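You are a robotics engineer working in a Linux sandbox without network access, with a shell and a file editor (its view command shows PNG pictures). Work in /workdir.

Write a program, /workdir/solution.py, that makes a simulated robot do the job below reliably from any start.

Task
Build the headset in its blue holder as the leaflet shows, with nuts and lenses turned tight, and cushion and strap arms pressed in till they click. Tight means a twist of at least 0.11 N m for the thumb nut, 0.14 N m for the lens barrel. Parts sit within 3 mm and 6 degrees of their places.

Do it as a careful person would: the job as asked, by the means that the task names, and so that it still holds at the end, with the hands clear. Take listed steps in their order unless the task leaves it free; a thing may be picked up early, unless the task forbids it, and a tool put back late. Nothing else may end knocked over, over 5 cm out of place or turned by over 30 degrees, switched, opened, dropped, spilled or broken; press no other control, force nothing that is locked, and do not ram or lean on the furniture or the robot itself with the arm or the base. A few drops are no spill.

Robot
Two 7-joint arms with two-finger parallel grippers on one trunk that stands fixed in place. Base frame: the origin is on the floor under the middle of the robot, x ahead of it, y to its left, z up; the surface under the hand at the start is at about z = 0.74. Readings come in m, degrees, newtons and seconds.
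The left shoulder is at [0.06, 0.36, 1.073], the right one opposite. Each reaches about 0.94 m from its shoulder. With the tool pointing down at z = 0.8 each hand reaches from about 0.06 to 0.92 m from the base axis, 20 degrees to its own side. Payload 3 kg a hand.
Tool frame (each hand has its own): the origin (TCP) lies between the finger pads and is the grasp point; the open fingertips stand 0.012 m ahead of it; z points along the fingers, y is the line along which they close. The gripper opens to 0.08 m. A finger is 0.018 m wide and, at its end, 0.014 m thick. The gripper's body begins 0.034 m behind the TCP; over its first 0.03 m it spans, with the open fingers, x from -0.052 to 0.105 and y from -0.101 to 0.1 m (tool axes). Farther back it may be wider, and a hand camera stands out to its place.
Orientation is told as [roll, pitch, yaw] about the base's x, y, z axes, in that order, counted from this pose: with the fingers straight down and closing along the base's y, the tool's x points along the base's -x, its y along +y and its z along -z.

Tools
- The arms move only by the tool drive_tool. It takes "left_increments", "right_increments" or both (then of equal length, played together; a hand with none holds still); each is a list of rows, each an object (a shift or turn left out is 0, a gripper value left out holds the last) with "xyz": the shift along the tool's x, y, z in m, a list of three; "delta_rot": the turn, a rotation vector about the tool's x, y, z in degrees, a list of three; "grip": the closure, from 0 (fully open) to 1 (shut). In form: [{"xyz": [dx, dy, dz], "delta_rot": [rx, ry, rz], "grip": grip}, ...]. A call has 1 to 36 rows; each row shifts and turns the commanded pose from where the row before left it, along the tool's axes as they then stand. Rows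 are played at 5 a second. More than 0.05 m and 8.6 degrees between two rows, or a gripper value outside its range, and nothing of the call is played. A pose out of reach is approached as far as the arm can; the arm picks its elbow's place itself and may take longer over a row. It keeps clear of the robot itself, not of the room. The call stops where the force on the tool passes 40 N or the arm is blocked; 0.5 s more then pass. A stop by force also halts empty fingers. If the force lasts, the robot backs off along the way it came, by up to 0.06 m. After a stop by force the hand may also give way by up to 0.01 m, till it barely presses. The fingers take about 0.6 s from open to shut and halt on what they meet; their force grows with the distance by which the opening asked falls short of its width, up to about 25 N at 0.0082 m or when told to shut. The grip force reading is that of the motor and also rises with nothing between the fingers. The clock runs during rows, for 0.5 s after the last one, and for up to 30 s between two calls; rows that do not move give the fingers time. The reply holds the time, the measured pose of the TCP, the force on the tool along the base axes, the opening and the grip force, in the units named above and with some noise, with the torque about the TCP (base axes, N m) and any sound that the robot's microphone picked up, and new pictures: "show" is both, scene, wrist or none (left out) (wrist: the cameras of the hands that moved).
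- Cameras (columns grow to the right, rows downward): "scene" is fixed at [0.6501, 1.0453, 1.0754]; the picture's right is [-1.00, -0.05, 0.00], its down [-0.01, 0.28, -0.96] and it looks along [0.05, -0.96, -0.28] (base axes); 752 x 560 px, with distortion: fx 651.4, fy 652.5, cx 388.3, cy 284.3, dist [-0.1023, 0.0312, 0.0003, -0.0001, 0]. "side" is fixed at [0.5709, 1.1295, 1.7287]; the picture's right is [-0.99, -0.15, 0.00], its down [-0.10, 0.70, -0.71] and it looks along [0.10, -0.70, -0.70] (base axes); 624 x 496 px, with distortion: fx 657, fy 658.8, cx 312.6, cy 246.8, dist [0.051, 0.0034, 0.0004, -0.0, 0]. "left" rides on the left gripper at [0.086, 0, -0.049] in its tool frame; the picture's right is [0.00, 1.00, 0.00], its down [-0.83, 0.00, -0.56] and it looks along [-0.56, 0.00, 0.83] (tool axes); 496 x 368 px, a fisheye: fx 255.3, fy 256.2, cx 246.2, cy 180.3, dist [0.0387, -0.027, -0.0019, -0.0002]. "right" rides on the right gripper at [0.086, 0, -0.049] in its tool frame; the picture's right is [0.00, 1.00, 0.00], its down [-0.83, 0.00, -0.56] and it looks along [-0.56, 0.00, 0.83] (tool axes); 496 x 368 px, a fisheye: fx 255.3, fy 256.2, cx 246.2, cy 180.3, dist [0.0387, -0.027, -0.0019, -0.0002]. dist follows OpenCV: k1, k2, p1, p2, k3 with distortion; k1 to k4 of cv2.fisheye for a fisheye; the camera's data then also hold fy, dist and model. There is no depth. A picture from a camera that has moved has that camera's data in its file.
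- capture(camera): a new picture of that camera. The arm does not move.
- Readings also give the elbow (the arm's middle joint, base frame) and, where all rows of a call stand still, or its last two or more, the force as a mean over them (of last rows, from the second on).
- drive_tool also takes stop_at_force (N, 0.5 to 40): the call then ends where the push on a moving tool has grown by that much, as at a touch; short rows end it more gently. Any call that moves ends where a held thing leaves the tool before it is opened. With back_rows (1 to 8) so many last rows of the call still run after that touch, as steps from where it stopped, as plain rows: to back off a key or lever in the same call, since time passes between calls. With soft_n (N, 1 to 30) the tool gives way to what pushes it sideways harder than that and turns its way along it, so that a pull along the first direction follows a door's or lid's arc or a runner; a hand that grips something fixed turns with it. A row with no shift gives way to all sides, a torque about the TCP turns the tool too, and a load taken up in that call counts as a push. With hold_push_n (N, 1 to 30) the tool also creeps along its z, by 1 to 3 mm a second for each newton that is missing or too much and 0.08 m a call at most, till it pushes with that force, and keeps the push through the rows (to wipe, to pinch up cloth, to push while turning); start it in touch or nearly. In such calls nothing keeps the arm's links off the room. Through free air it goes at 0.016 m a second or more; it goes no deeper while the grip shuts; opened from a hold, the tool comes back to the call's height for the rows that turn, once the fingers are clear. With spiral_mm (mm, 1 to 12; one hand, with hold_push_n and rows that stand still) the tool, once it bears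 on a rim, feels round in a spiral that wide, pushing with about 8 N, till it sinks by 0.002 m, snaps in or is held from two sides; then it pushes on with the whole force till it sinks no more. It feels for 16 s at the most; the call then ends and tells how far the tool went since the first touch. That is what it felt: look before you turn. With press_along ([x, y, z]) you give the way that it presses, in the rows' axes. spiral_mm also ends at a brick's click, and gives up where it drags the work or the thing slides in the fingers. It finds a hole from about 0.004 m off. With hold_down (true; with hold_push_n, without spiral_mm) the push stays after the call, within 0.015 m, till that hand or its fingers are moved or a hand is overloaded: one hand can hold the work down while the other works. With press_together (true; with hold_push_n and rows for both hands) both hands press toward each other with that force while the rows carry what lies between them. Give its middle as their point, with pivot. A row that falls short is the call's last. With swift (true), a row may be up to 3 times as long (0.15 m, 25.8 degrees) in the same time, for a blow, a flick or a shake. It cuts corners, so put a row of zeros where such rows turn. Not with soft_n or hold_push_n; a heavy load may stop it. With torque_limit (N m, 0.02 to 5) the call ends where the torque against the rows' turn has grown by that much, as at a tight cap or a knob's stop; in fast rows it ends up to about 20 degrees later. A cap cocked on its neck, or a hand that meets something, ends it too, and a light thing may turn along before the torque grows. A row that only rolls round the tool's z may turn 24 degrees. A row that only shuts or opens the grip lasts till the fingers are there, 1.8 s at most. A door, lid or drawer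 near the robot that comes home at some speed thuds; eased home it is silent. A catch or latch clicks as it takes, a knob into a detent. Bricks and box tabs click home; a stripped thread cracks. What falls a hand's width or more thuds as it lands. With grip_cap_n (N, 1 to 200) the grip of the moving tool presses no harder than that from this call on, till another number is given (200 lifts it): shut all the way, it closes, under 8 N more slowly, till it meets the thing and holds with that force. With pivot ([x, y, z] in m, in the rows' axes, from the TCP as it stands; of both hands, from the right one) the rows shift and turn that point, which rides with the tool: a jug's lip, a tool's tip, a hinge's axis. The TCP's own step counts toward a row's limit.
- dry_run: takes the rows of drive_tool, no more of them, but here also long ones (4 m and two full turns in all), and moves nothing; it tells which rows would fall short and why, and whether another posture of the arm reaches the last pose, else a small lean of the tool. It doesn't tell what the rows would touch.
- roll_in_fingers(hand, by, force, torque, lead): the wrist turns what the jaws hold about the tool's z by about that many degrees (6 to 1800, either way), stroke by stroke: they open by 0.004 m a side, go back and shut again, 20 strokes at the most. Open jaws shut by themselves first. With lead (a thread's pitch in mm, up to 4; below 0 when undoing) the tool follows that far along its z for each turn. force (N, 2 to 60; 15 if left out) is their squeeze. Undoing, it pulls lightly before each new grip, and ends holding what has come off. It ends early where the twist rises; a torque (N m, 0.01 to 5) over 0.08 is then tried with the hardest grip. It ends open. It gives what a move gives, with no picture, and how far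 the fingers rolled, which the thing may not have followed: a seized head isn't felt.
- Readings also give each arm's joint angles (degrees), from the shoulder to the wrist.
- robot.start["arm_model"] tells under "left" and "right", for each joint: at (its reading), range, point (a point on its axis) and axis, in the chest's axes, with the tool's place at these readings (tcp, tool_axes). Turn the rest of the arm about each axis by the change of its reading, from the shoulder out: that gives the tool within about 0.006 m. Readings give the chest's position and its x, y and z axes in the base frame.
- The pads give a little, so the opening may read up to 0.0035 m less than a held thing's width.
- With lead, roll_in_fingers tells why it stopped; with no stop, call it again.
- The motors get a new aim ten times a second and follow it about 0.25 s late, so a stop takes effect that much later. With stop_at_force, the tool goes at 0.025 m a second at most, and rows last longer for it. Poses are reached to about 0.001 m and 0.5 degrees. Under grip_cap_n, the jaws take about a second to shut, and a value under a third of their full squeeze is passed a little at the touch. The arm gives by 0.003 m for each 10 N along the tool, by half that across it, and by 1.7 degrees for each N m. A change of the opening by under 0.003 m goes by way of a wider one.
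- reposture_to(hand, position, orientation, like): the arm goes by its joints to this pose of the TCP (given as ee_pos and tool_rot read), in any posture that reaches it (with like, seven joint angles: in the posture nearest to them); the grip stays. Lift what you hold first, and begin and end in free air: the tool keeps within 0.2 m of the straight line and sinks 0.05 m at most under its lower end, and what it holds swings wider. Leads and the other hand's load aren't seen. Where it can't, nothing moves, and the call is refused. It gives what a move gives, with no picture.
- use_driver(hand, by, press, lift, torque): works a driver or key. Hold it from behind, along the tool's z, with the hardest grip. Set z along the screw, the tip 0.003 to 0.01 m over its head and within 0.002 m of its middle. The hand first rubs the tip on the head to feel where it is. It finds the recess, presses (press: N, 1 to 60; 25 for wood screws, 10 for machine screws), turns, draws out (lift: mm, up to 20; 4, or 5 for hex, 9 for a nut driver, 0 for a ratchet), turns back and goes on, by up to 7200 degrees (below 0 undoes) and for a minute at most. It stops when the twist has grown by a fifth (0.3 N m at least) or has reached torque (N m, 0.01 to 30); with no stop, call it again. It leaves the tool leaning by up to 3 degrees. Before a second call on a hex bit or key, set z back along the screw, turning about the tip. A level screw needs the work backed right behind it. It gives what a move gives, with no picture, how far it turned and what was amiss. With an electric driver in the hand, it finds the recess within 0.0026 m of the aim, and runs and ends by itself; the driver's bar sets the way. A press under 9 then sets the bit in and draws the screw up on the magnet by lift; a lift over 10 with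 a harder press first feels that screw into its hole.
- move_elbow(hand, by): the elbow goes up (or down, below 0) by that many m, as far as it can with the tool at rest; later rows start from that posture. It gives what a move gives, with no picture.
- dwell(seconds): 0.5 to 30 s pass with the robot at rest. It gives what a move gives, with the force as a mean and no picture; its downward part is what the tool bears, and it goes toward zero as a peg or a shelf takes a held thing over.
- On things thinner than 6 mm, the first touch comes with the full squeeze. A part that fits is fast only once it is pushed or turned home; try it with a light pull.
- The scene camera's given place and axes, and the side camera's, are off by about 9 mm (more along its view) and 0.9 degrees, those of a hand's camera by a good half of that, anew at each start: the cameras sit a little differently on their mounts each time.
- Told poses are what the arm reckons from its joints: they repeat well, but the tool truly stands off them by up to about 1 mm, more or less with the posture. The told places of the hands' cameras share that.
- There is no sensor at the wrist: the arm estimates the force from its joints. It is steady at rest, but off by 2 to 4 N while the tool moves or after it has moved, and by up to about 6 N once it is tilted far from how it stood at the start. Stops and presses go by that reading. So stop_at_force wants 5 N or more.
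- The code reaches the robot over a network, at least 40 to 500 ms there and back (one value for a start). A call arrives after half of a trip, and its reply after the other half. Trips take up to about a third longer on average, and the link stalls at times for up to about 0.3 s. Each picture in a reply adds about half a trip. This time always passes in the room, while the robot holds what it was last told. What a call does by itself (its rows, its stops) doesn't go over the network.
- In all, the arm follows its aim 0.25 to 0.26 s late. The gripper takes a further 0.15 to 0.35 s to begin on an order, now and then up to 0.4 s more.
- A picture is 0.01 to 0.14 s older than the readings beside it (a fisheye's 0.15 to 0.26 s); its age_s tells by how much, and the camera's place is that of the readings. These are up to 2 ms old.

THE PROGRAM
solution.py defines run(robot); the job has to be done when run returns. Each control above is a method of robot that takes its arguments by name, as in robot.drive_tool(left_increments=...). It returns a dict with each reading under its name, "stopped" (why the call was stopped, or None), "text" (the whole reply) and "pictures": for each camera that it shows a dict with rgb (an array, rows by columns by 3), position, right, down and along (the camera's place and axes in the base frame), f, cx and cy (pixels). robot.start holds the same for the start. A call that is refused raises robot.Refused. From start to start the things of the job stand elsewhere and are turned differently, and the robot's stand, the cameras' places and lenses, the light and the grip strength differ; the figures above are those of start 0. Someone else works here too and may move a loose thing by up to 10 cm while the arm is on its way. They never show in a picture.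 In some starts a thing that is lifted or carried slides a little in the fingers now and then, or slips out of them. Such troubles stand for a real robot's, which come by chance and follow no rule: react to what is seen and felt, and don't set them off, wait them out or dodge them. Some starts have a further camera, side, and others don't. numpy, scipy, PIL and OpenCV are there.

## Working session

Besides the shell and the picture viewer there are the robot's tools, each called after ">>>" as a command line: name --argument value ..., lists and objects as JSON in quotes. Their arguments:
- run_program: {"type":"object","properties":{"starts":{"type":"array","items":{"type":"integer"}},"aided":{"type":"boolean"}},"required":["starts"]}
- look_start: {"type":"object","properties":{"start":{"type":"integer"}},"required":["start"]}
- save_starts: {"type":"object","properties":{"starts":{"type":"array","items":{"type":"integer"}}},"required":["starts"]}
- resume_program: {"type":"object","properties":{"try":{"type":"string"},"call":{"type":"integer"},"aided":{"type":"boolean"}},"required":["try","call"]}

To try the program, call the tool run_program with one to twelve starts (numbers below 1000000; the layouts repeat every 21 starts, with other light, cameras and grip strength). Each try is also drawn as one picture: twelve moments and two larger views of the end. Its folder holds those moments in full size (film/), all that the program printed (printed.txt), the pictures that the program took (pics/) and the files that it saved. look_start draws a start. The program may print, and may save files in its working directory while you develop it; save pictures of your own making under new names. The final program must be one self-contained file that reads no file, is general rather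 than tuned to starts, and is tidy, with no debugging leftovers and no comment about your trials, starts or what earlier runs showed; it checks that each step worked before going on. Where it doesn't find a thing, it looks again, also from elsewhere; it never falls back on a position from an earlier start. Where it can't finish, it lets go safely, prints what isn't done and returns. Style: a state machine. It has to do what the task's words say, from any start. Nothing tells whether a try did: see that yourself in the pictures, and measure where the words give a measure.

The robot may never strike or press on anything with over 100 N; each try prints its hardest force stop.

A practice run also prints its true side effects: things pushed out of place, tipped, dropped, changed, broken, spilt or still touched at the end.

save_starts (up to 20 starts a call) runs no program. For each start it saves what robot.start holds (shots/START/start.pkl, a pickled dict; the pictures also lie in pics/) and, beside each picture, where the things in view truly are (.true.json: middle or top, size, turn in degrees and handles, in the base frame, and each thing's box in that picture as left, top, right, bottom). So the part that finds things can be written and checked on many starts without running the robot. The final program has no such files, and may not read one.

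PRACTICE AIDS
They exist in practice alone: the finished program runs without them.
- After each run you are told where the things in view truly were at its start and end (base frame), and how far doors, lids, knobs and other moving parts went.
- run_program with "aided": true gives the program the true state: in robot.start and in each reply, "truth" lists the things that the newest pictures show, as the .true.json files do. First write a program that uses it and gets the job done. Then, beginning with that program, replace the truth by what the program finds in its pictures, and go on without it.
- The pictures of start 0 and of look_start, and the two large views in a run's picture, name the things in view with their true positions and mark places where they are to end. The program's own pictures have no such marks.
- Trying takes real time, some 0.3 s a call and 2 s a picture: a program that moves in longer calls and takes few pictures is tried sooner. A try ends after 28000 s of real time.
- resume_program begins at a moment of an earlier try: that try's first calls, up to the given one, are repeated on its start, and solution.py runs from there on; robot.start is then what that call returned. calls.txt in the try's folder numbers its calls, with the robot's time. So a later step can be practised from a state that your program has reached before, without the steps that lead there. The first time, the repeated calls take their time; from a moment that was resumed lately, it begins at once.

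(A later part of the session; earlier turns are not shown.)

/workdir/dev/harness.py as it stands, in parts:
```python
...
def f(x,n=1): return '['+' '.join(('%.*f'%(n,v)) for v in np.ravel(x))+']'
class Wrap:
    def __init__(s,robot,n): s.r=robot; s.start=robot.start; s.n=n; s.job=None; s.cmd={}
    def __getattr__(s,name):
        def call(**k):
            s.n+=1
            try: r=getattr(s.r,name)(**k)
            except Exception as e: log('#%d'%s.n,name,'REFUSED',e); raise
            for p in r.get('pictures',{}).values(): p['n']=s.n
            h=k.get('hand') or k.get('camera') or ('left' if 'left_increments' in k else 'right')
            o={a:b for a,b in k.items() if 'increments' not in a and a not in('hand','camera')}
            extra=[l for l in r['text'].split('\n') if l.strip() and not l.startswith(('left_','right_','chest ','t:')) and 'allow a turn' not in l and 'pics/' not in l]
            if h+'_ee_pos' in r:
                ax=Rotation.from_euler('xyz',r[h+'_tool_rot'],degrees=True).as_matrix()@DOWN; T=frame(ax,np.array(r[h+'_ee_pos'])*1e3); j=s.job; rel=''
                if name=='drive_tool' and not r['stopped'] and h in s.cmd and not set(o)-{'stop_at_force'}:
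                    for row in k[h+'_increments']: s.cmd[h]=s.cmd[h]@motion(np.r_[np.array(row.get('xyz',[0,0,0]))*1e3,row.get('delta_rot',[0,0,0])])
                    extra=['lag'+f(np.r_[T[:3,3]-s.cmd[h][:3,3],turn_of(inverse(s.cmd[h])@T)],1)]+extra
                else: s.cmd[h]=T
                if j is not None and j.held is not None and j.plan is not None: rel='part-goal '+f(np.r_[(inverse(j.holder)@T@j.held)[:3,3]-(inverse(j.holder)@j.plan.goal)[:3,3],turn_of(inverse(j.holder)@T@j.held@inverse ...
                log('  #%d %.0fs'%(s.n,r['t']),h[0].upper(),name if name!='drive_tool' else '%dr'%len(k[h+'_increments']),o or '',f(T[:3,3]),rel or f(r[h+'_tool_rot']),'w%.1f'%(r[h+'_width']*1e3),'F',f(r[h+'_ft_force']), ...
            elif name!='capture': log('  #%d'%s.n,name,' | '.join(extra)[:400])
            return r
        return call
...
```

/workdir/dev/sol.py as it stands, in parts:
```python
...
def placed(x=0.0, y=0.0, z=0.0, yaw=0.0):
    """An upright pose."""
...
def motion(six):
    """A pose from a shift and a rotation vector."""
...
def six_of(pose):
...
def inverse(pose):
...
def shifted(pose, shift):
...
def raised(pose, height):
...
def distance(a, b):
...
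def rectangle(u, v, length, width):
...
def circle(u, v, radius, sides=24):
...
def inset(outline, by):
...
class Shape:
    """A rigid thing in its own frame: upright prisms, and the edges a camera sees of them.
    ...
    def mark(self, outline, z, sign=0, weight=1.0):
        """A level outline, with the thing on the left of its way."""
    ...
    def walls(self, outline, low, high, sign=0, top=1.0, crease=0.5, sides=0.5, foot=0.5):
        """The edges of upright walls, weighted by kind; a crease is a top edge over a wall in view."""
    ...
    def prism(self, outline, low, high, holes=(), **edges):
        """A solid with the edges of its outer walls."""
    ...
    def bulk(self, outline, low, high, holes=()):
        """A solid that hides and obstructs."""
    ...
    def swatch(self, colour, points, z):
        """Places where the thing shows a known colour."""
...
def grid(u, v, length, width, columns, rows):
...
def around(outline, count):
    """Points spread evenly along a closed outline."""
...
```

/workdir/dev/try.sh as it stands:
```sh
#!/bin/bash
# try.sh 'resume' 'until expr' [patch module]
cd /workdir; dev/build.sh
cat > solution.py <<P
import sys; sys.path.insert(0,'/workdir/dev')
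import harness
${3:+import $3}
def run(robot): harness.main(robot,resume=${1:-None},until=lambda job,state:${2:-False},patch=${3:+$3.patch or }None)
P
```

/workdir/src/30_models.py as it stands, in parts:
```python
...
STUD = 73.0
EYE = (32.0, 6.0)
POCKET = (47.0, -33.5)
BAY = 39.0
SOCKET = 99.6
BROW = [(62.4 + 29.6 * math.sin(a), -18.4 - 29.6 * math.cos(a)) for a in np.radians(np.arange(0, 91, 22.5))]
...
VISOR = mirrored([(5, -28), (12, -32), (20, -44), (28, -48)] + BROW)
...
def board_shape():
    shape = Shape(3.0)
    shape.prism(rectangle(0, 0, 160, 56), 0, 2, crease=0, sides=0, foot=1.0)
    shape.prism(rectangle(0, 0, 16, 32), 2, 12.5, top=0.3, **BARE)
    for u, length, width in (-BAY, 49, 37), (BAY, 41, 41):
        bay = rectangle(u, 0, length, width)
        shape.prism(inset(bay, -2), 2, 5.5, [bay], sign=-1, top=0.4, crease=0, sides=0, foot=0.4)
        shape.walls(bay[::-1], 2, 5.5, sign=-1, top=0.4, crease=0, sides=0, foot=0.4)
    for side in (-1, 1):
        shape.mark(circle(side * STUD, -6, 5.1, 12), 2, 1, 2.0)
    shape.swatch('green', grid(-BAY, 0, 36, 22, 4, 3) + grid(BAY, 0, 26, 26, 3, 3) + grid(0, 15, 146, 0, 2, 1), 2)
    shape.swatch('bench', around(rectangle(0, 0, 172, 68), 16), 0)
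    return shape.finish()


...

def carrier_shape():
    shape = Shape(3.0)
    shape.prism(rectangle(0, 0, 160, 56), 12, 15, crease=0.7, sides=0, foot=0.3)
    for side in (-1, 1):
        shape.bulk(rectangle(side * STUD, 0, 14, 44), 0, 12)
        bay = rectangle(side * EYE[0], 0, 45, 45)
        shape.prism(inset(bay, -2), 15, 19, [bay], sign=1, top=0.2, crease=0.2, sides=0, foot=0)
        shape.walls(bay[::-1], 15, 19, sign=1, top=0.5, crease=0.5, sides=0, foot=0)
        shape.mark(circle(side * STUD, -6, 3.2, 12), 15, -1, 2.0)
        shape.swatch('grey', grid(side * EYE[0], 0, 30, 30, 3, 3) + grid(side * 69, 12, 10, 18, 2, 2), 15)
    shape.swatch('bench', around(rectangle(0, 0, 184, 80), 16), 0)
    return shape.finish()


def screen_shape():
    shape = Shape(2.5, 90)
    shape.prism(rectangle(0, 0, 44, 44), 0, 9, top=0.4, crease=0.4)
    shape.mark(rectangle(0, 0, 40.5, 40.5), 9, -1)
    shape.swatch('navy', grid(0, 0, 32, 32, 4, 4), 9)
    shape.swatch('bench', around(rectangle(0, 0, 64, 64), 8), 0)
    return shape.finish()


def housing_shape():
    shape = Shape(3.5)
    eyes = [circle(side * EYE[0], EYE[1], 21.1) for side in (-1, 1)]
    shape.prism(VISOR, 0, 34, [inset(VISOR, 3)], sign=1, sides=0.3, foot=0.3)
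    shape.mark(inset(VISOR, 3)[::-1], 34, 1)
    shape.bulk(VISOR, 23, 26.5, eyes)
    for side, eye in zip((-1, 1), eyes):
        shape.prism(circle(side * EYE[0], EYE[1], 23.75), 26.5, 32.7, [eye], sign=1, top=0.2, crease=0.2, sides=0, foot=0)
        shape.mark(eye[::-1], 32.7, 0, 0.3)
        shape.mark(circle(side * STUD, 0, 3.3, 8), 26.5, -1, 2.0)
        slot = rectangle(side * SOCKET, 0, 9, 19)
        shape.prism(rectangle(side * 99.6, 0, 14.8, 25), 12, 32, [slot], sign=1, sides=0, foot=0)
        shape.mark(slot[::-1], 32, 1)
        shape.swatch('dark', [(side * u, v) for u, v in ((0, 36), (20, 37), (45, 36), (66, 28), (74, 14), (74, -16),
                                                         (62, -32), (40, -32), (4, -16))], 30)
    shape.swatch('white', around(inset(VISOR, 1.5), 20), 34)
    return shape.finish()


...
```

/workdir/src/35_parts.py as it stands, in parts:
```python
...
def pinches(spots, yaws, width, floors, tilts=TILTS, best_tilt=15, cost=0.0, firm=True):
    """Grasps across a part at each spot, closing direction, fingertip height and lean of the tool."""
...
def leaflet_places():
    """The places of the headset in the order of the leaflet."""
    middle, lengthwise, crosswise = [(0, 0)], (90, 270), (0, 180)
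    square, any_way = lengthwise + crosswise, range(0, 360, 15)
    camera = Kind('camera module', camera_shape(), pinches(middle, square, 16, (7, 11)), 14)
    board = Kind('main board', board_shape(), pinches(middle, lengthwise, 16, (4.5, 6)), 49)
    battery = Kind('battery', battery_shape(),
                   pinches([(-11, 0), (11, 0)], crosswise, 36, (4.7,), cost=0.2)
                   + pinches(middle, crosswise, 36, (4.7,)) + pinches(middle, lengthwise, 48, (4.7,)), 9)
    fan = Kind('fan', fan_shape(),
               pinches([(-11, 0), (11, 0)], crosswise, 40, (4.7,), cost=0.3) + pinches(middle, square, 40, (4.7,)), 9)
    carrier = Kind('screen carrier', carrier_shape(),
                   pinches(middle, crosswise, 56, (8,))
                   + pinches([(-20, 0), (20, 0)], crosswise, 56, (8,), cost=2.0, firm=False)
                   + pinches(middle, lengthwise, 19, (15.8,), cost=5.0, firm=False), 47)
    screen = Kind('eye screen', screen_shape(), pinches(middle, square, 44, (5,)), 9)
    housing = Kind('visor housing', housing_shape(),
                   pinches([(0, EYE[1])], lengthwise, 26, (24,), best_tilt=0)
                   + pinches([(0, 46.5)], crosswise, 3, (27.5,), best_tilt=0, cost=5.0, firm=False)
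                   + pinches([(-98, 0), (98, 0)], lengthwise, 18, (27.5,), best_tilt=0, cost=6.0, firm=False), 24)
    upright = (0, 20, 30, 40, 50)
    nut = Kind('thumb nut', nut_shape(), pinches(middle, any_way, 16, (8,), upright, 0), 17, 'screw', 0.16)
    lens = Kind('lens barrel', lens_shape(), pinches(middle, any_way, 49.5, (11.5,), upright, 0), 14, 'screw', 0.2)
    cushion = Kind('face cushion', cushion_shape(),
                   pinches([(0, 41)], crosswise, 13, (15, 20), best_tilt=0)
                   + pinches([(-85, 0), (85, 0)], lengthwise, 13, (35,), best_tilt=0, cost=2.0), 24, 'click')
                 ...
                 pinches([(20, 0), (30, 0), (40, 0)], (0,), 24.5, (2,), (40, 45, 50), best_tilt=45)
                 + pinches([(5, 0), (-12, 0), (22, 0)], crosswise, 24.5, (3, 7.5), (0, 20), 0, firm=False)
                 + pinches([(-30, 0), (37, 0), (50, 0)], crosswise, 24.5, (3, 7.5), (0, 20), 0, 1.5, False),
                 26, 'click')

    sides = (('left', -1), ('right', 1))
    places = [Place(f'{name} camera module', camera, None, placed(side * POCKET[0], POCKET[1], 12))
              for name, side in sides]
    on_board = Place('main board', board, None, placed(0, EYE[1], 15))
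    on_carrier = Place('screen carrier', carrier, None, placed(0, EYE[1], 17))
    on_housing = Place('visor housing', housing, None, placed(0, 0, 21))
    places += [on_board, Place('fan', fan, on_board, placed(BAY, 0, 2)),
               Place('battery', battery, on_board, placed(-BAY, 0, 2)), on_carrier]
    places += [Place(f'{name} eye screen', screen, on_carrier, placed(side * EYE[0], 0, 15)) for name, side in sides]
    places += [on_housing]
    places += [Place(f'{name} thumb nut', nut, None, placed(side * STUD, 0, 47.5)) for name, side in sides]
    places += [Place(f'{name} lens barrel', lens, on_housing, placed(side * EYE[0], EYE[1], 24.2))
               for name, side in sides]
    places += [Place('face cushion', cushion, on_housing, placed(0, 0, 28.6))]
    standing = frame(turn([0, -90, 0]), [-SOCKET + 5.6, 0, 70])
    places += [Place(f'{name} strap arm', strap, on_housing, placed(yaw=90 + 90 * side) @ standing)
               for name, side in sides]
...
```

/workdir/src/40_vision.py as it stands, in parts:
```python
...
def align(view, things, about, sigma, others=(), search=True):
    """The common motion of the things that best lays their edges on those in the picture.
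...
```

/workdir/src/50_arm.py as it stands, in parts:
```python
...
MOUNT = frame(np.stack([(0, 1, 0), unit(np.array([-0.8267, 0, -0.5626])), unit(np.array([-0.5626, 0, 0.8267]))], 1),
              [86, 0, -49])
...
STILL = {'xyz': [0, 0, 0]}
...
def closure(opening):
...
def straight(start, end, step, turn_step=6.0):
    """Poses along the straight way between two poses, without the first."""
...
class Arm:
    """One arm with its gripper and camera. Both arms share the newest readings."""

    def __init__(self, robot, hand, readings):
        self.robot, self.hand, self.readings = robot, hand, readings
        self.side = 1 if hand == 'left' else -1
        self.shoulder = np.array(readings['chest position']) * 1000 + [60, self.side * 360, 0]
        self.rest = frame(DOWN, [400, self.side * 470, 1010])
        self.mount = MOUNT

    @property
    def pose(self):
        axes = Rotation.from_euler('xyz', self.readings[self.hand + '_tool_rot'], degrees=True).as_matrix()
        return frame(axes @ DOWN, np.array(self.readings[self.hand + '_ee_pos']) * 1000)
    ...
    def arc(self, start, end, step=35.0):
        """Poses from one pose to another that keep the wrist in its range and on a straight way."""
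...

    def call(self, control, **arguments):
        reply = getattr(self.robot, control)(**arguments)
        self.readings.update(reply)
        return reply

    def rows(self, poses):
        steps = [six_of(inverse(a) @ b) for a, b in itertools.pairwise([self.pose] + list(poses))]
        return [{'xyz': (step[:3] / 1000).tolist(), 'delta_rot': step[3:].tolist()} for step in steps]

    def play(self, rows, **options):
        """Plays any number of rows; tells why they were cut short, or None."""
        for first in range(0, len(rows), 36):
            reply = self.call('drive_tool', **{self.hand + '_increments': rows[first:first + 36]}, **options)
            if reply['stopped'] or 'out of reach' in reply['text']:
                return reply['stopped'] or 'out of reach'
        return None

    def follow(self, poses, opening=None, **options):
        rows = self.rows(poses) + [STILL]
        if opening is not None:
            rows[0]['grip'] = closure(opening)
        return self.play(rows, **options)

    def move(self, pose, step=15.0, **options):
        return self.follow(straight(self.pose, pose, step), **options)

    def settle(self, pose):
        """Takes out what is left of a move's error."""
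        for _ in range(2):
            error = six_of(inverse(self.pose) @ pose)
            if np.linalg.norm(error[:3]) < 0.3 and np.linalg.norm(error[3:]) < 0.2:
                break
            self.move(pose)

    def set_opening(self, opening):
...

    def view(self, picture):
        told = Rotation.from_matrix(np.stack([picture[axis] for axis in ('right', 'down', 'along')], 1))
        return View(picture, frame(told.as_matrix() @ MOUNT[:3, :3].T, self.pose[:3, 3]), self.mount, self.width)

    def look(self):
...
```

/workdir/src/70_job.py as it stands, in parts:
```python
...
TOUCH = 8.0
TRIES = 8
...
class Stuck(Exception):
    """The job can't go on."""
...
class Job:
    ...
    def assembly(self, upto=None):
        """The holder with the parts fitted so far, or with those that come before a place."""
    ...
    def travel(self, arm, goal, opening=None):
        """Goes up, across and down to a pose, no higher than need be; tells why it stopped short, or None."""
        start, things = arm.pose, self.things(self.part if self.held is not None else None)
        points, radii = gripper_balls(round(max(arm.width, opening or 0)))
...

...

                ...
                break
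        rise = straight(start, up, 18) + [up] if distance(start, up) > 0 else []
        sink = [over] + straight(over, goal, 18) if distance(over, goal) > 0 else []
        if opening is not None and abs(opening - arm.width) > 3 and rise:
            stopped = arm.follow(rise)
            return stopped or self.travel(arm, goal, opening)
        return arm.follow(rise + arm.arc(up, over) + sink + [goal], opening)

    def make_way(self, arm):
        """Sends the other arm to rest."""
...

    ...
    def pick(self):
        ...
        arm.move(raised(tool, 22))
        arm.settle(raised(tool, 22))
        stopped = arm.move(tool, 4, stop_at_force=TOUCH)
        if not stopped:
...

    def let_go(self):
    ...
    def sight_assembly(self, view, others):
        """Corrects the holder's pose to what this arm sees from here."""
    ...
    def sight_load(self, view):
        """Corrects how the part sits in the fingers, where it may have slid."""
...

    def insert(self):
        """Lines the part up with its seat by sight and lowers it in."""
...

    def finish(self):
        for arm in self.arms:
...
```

View /workdir/v/a.png

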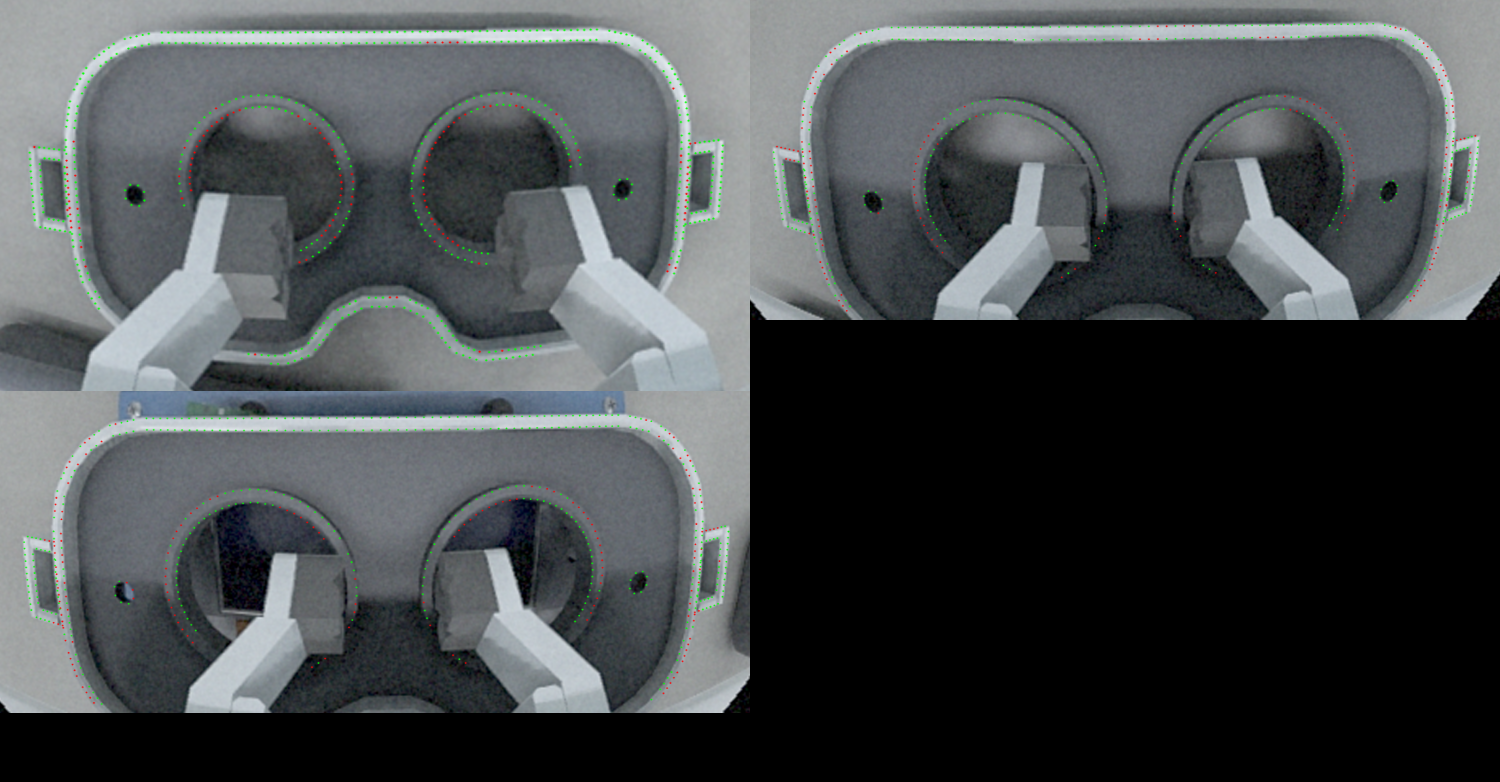

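```bash
cd /workdir && python3 - <<'E'
def sub(f,a,b):
    s=open(f).read(); assert a in s,(f,a); open(f,'w').write(s.replace(a,b))
m='src/30_models.py'
sub(m,"EYE = (32.0, 6.0)","EYE = (32.0, 7.0)\nPLATE = 6.0")
sub(m,"SOCKET = 99.6","SOCKET = 99.0")
sub(m,"shape.mark(circle(side * STUD, -6, 5.1, 12), 2, 1, 2.0)","shape.mark(circle(side * STUD, -PLATE, 5.1, 12), 2, 1, 2.0)")
s=open(m).read(); a=s.index("def carrier_shape"); b=s.index("def screen_shape")
s=s[:a]+'''def carrier_shape():
    shape = Shape(3.0)
    shape.prism(rectangle(0, 0, 160, 55.6), 11, 14, crease=0.7, sides=0, foot=0.3)
    for side in (-1, 1):
        shape.bulk(rectangle(side * STUD, 0, 14, 44), 0, 11)
        bay = rectangle(side * EYE[0], EYE[1] - PLATE, 44.8, 44.8)
        shape.prism(inset(bay, -2.5), 14, 17.5, [bay], sign=-1, top=0, crease=0, sides=0, foot=0.3)
        shape.walls(bay[::-1], 14, 17.5, sign=-1, top=0, crease=0, sides=0, foot=0.6)
        shape.mark(circle(side * STUD, -PLATE, 3.5, 12), 14, -1, 2.0)
        shape.swatch('grey', grid(side * EYE[0], 0, 30, 30, 3, 3) + grid(side * 69, 12, 10, 18, 2, 2), 14)
    shape.swatch('bench', around(rectangle(0, 0, 184, 80), 16), 0)
    return shape.finish()


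'''+s[b:]
open(m,'w').write(s)
sub(m,"EYE[1], 21.1) for","EYE[1], 21.3) for")
sub(m,"shape.prism(circle(side * EYE[0], EYE[1], 23.75), 26.5, 32.7, [eye], sign=1, top=0.2, crease=0.2, sides=0, foot=0)","shape.prism(circle(side * EYE[0], EYE[1], 24.4), 26, 31.3, [eye], top=0.3, crease=0.3, sides=0, foot=0)")
sub(m,"shape.mark(eye[::-1], 32.7, 0, 0.3)","shape.mark(eye[::-1], 31.3, 0, 0.4)")
sub(m,"shape.mark(circle(side * STUD, 0, 3.3, 8), 26.5, -1, 2.0)","shape.mark(circle(side * STUD, 0, 3.5, 8), 26.2, -1, 2.0)")
sub(m,"shape.bulk(VISOR, 23, 26.5, eyes)","shape.bulk(VISOR, 23, 26, eyes)")
sub(m,"rectangle(side * 99.6, 0, 14.8, 25)","rectangle(side * 99.3, 0, 14.8, 25.3)")
p='src/35_parts.py'
sub(p,"placed(0, EYE[1], 15))","placed(0, PLATE, 15))")
sub(p,"placed(0, EYE[1], 17))","placed(0, PLATE, 17))")
sub(p,"placed(side * EYE[0], 0, 15)) for name, side in sides]","placed(side * EYE[0], EYE[1] - PLATE, 14))\n               for name, side in sides]")
sub(p,"pinches(middle, square, 16, (7, 11))","pinches(middle, square, 16, (6, 8, 11))")
sub(p,"pinches(middle, crosswise, 56, (8,))","pinches(middle, crosswise, 56, (6.5,))")
sub(p,"19, (15.8,)","19, (14.8,)")
sub(p,"lengthwise, 26, (24,)","lengthwise, 25, (21.5,)")
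a='src/50_arm.py'
s=open(a).read(); i=s.index("    def call(self"); j=s.index("    def view(self")
s=s[:i]+'''    def call(self, control, **arguments):
        reply = getattr(self.robot, control)(**arguments)
        self.readings.update(reply)
        self.aim = self.pose
        return reply

    def drive(self, rows, **options):
        return self.call('drive_tool', **{self.hand + '_increments': rows}, **options)

    def follow(self, poses, grips=None, **options):
        """Goes through the poses, with new openings at some; tells why it stopped short, or None."""
        steps = [six_of(inverse(a) @ b) for a, b in itertools.pairwise([self.aim] + poses)]
        rows = [{'xyz': (step[:3] / 1000).tolist(), 'delta_rot': step[3:].tolist()} for step in steps] + [STILL]
        for index, opening in (grips or {}).items():
            rows[index]['grip'] = closure(opening)
        for first in range(0, len(rows), 36):
            reply = self.drive(rows[first:first + 36], **options)
            if reply['stopped'] or 'out of reach' in reply['text']:
                return reply['stopped'] or 'out of reach'
        error = six_of(inverse(poses[-1]) @ self.pose)
        if np.abs(error).max() < 1.3:
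            self.aim = poses[-1] @ motion(0.4 * error)
        return None

    def move(self, pose, step=15.0, **options):
        return self.follow(straight(self.aim, pose, step), **options)

    def set_opening(self, opening):
        aim = self.aim
        self.drive([{'grip': closure(opening)}, STILL])
        if distance(aim, self.pose) < 1.3:
            self.aim = aim

'''+s[j:]
s=s.replace("        self.mount = MOUNT\n","        self.mount = MOUNT\n        self.aim = self.pose\n")
s=s.replace('''Both arms share the newest readings."""''','''Both arms share the newest readings.

    The joints stick and slip by a few tenths of a millimetre. So rows count from the aim, the
    pose that the arm is held to, which follows the readings only in part.
    """''')
open(a,'w').write(s)
j='src/70_job.py'
s=open(j).read(); i=s.index("        rise = straight(start, up, 18)"); k=s.index("    def make_way")
s=s[:i]+'''        rise = straight(start, up, 18) + [up] if distance(start, up) > 0 else []
        sink = [over] + straight(over, goal, 18) if distance(over, goal) > 0 else []
        grips = {len(rise): opening} if opening is not None and abs(opening - arm.width) > 3 else None
        return arm.follow(rise + arm.arc(up, over) + sink + [goal], grips)

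'''+s[k:]
s=s.replace("        arm.settle(raised(tool, 22))\n","")
i=s.index("    def insert(self)"); k=s.index("    def finish(self)")
s=s[:i]+'''    def short_of_seat(self):
        return (self.plan.arm.pose @ self.held)[2, 3] - self.plan.goal[2, 3]

    def lower(self):
        """Lowers the part until it bears; where it catches, eases it in with small circles."""
        arm = self.plan.arm
        tool = self.plan.goal @ inverse(self.held)
        arm.move(raised(tool, -2), 2, stop_at_force=TOUCH)
        if self.short_of_seat() > 1.8 and not self.part.kind.fastening:
            pressed = raised(tool, self.short_of_seat() - 2.5)
            ring = [shifted(pressed, [radius * math.cos(angle), radius * math.sin(angle), 0])
                    for radius, angle in zip(np.linspace(0.4, 1.5, 18), np.arange(18) * np.pi / 3)]
            arm.follow(ring + [pressed], stop_at_force=3 * TOUCH)
            arm.move(raised(tool, self.short_of_seat() + 0.5))
            arm.move(raised(tool, -2), 2, stop_at_force=TOUCH)

    def insert(self):
        """Lines the part up with its seat by sight and lowers it in."""
        arm, kind = self.plan.arm, self.part.kind
        view = arm.look()
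        self.sight_load(view)
        self.sight_assembly(view, [(kind.shape, view.tool @ self.held)])
        arm.move(raised(self.plan.goal @ inverse(self.held), kind.hover))
        self.lower()
        view = arm.look()
        self.sight_load(view)
        self.sight_assembly(view, [(kind.shape, view.tool @ self.held)])
        if kind.fastening:
            return getattr(self, kind.fastening)
        if self.short_of_seat() > 2.2:
            self.tries[self.place.name] += 1
            if self.tries[self.place.name] > TRIES:
                raise Stuck('jam')
            arm.move(raised(self.plan.goal @ inverse(self.held), kind.hover + 4), 6)
            return self.insert
        self.let_go()
        return self.inspect

    def screw(self):
        raise Stuck('screw')

    def click(self):
        raise Stuck('click')

    def inspect(self):
        """Looks whether the part sits in its place."""
        arm, shape = self.plan.arm, self.part.kind.shape
        arm.move(raised(arm.pose, 40))
        view = arm.look()
        self.sight_assembly(view, [(shape, self.plan.goal)])
        for sigma in (0.5, 0.5, 0.5, 0.3, 0.3, 0.5), (1.5, 1.5, 2.5, 2, 2, 2):
            fit = align(view, [(shape, self.plan.goal)], self.plan.goal, sigma, self.assembly())
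        self.place.filled = self.place.pose()
        self.loose.remove(self.part)
        return self.choose

'''+s[k:]
open(j,'w').write(s)
h='dev/harness.py'
s=open(h).read()
i=s.index("                if name=='drive_tool' and not r['stopped']"); k=s.index("                if j is not None and j.held")
s=s[:i]+s[k:]
s=s.replace("' | '.join(extra)[:400])\n            elif","short(' | '.join(extra))[:400])\n            elif")
s=s.replace("class Wrap:","""def short(t):
    for a,b in (('stopped in row','STOP'),(' (left hand)',''),(' (right hand)',''),(': the force on the tool changed by as much as was asked',' force'),("; the commanded pose now lies on the row's line, as far along as the tool got",''),('; the commanded pose is now the measured one',' cmd=meas')): t=t.replace(a,b)
    return t
class Wrap:""")
s=s.replace("o={a:b for a,b in k.items() if 'increments' not in a and a not in('hand','camera')}","o=' '.join('%s=%s'%(a.replace('stop_at_force','saf'),b) for a,b in k.items() if 'increments' not in a and a not in('hand','camera','press_along'))")
s=s.replace(",'q4 %.0f q7 %.0f'%(r[h+'_joint angles'][3],r[h+'_joint angles'][6])",",'q7 %.0f'%r[h+'_joint angles'][6]")
s=s.replace("'T',f(r[h+'_torque'],2)","'Tz %.2f'%r[h+'_torque'][2]")
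s=s.replace("'part-goal '","'pg'")
open(h,'w').write(s)
E
dev/try.sh None "False"
```

```text
(no output)
```

>>> run_program --starts '[5]'

```text
start 5: the program ran to its end; ended at 332 s after 163 calls; force stops 0; side effects: none; picture: runs/010_start5/film.png
truly, at the start (base frame, m): main board middle [0.792, 0.453, 0.746], turned 154.0 degrees; flat battery middle [0.647, 0.131, 0.745], turned -57.0 degrees; cooling fan middle [0.699, 0.288, 0.745], turned 75.0 degrees; screen carrier middle [0.823, 0.218, 0.749], turned -84.0 degrees; visor housing middle [0.848, -0.279, 0.757], turned -86.0 degrees; camera module middle [0.581, -0.024, 0.748], turned 126.0 degrees; eye screen middle [0.582, 0.456, 0.745], turned 6.0 degrees; camera module middle [0.603, 0.253, 0.748], turned -8.0 degrees; eye screen middle [0.926, 0.264, 0.745], turned -59.0 degrees; thumb nut middle [0.836, -0.14, 0.748], turned -37.0 degrees; lens barrel middle [0.584, -0.13, 0.751], turned -61.0 degrees; strap arm middle [0.578, 0.095, 0.745], turned 99.0 degrees; thumb nut middle [0.678, -0.453, 0.748], turned -76.0 degrees; lens barrel middle [0.581, -0.288, 0.751], turned -120.0 degrees; strap arm middle [0.665, 0.006, 0.745], turned -109.0 degrees; face cushion middle [0.703, -0.251, 0.767], turned -78.0 degrees
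truly, at the end (base frame, m): main board middle [0.766, 0.001, 0.762], turned -90.0 degrees; flat battery middle [0.766, 0.039, 0.763], turned -90.0 degrees; cooling fan middle [0.765, -0.038, 0.763], turned -90.0 degrees; screen carrier middle [0.765, 0.001, 0.767], turned -90.0 degrees; visor housing middle [0.848, -0.279, 0.757], turned -86.0 degrees; camera module middle [0.725, -0.046, 0.76], turned 90.0 degrees; eye screen middle [0.766, 0.033, 0.778], turned 0.0 degrees; camera module middle [0.725, 0.048, 0.76], turned 90.0 degrees; eye screen middle [0.926, 0.264, 0.745], turned -59.0 degrees; thumb nut middle [0.836, -0.14, 0.748], turned -37.0 degrees; lens barrel middle [0.584, -0.13, 0.751], turned -61.0 degrees; strap arm middle [0.578, 0.095, 0.745], turned 99.0 degrees; thumb nut middle [0.678, -0.453, 0.748], turned -76.0 degrees; lens barrel middle [0.581, -0.288, 0.751], turned -120.0 degrees; strap arm middle [0.63, 0.201, 0.745], turned 180.0 degrees; face cushion middle [0.703, -0.251, 0.767], turned -78.0 degrees
STUCK no hand can take the eye screen
done ['left eye screen'] calls 163 real 221
```

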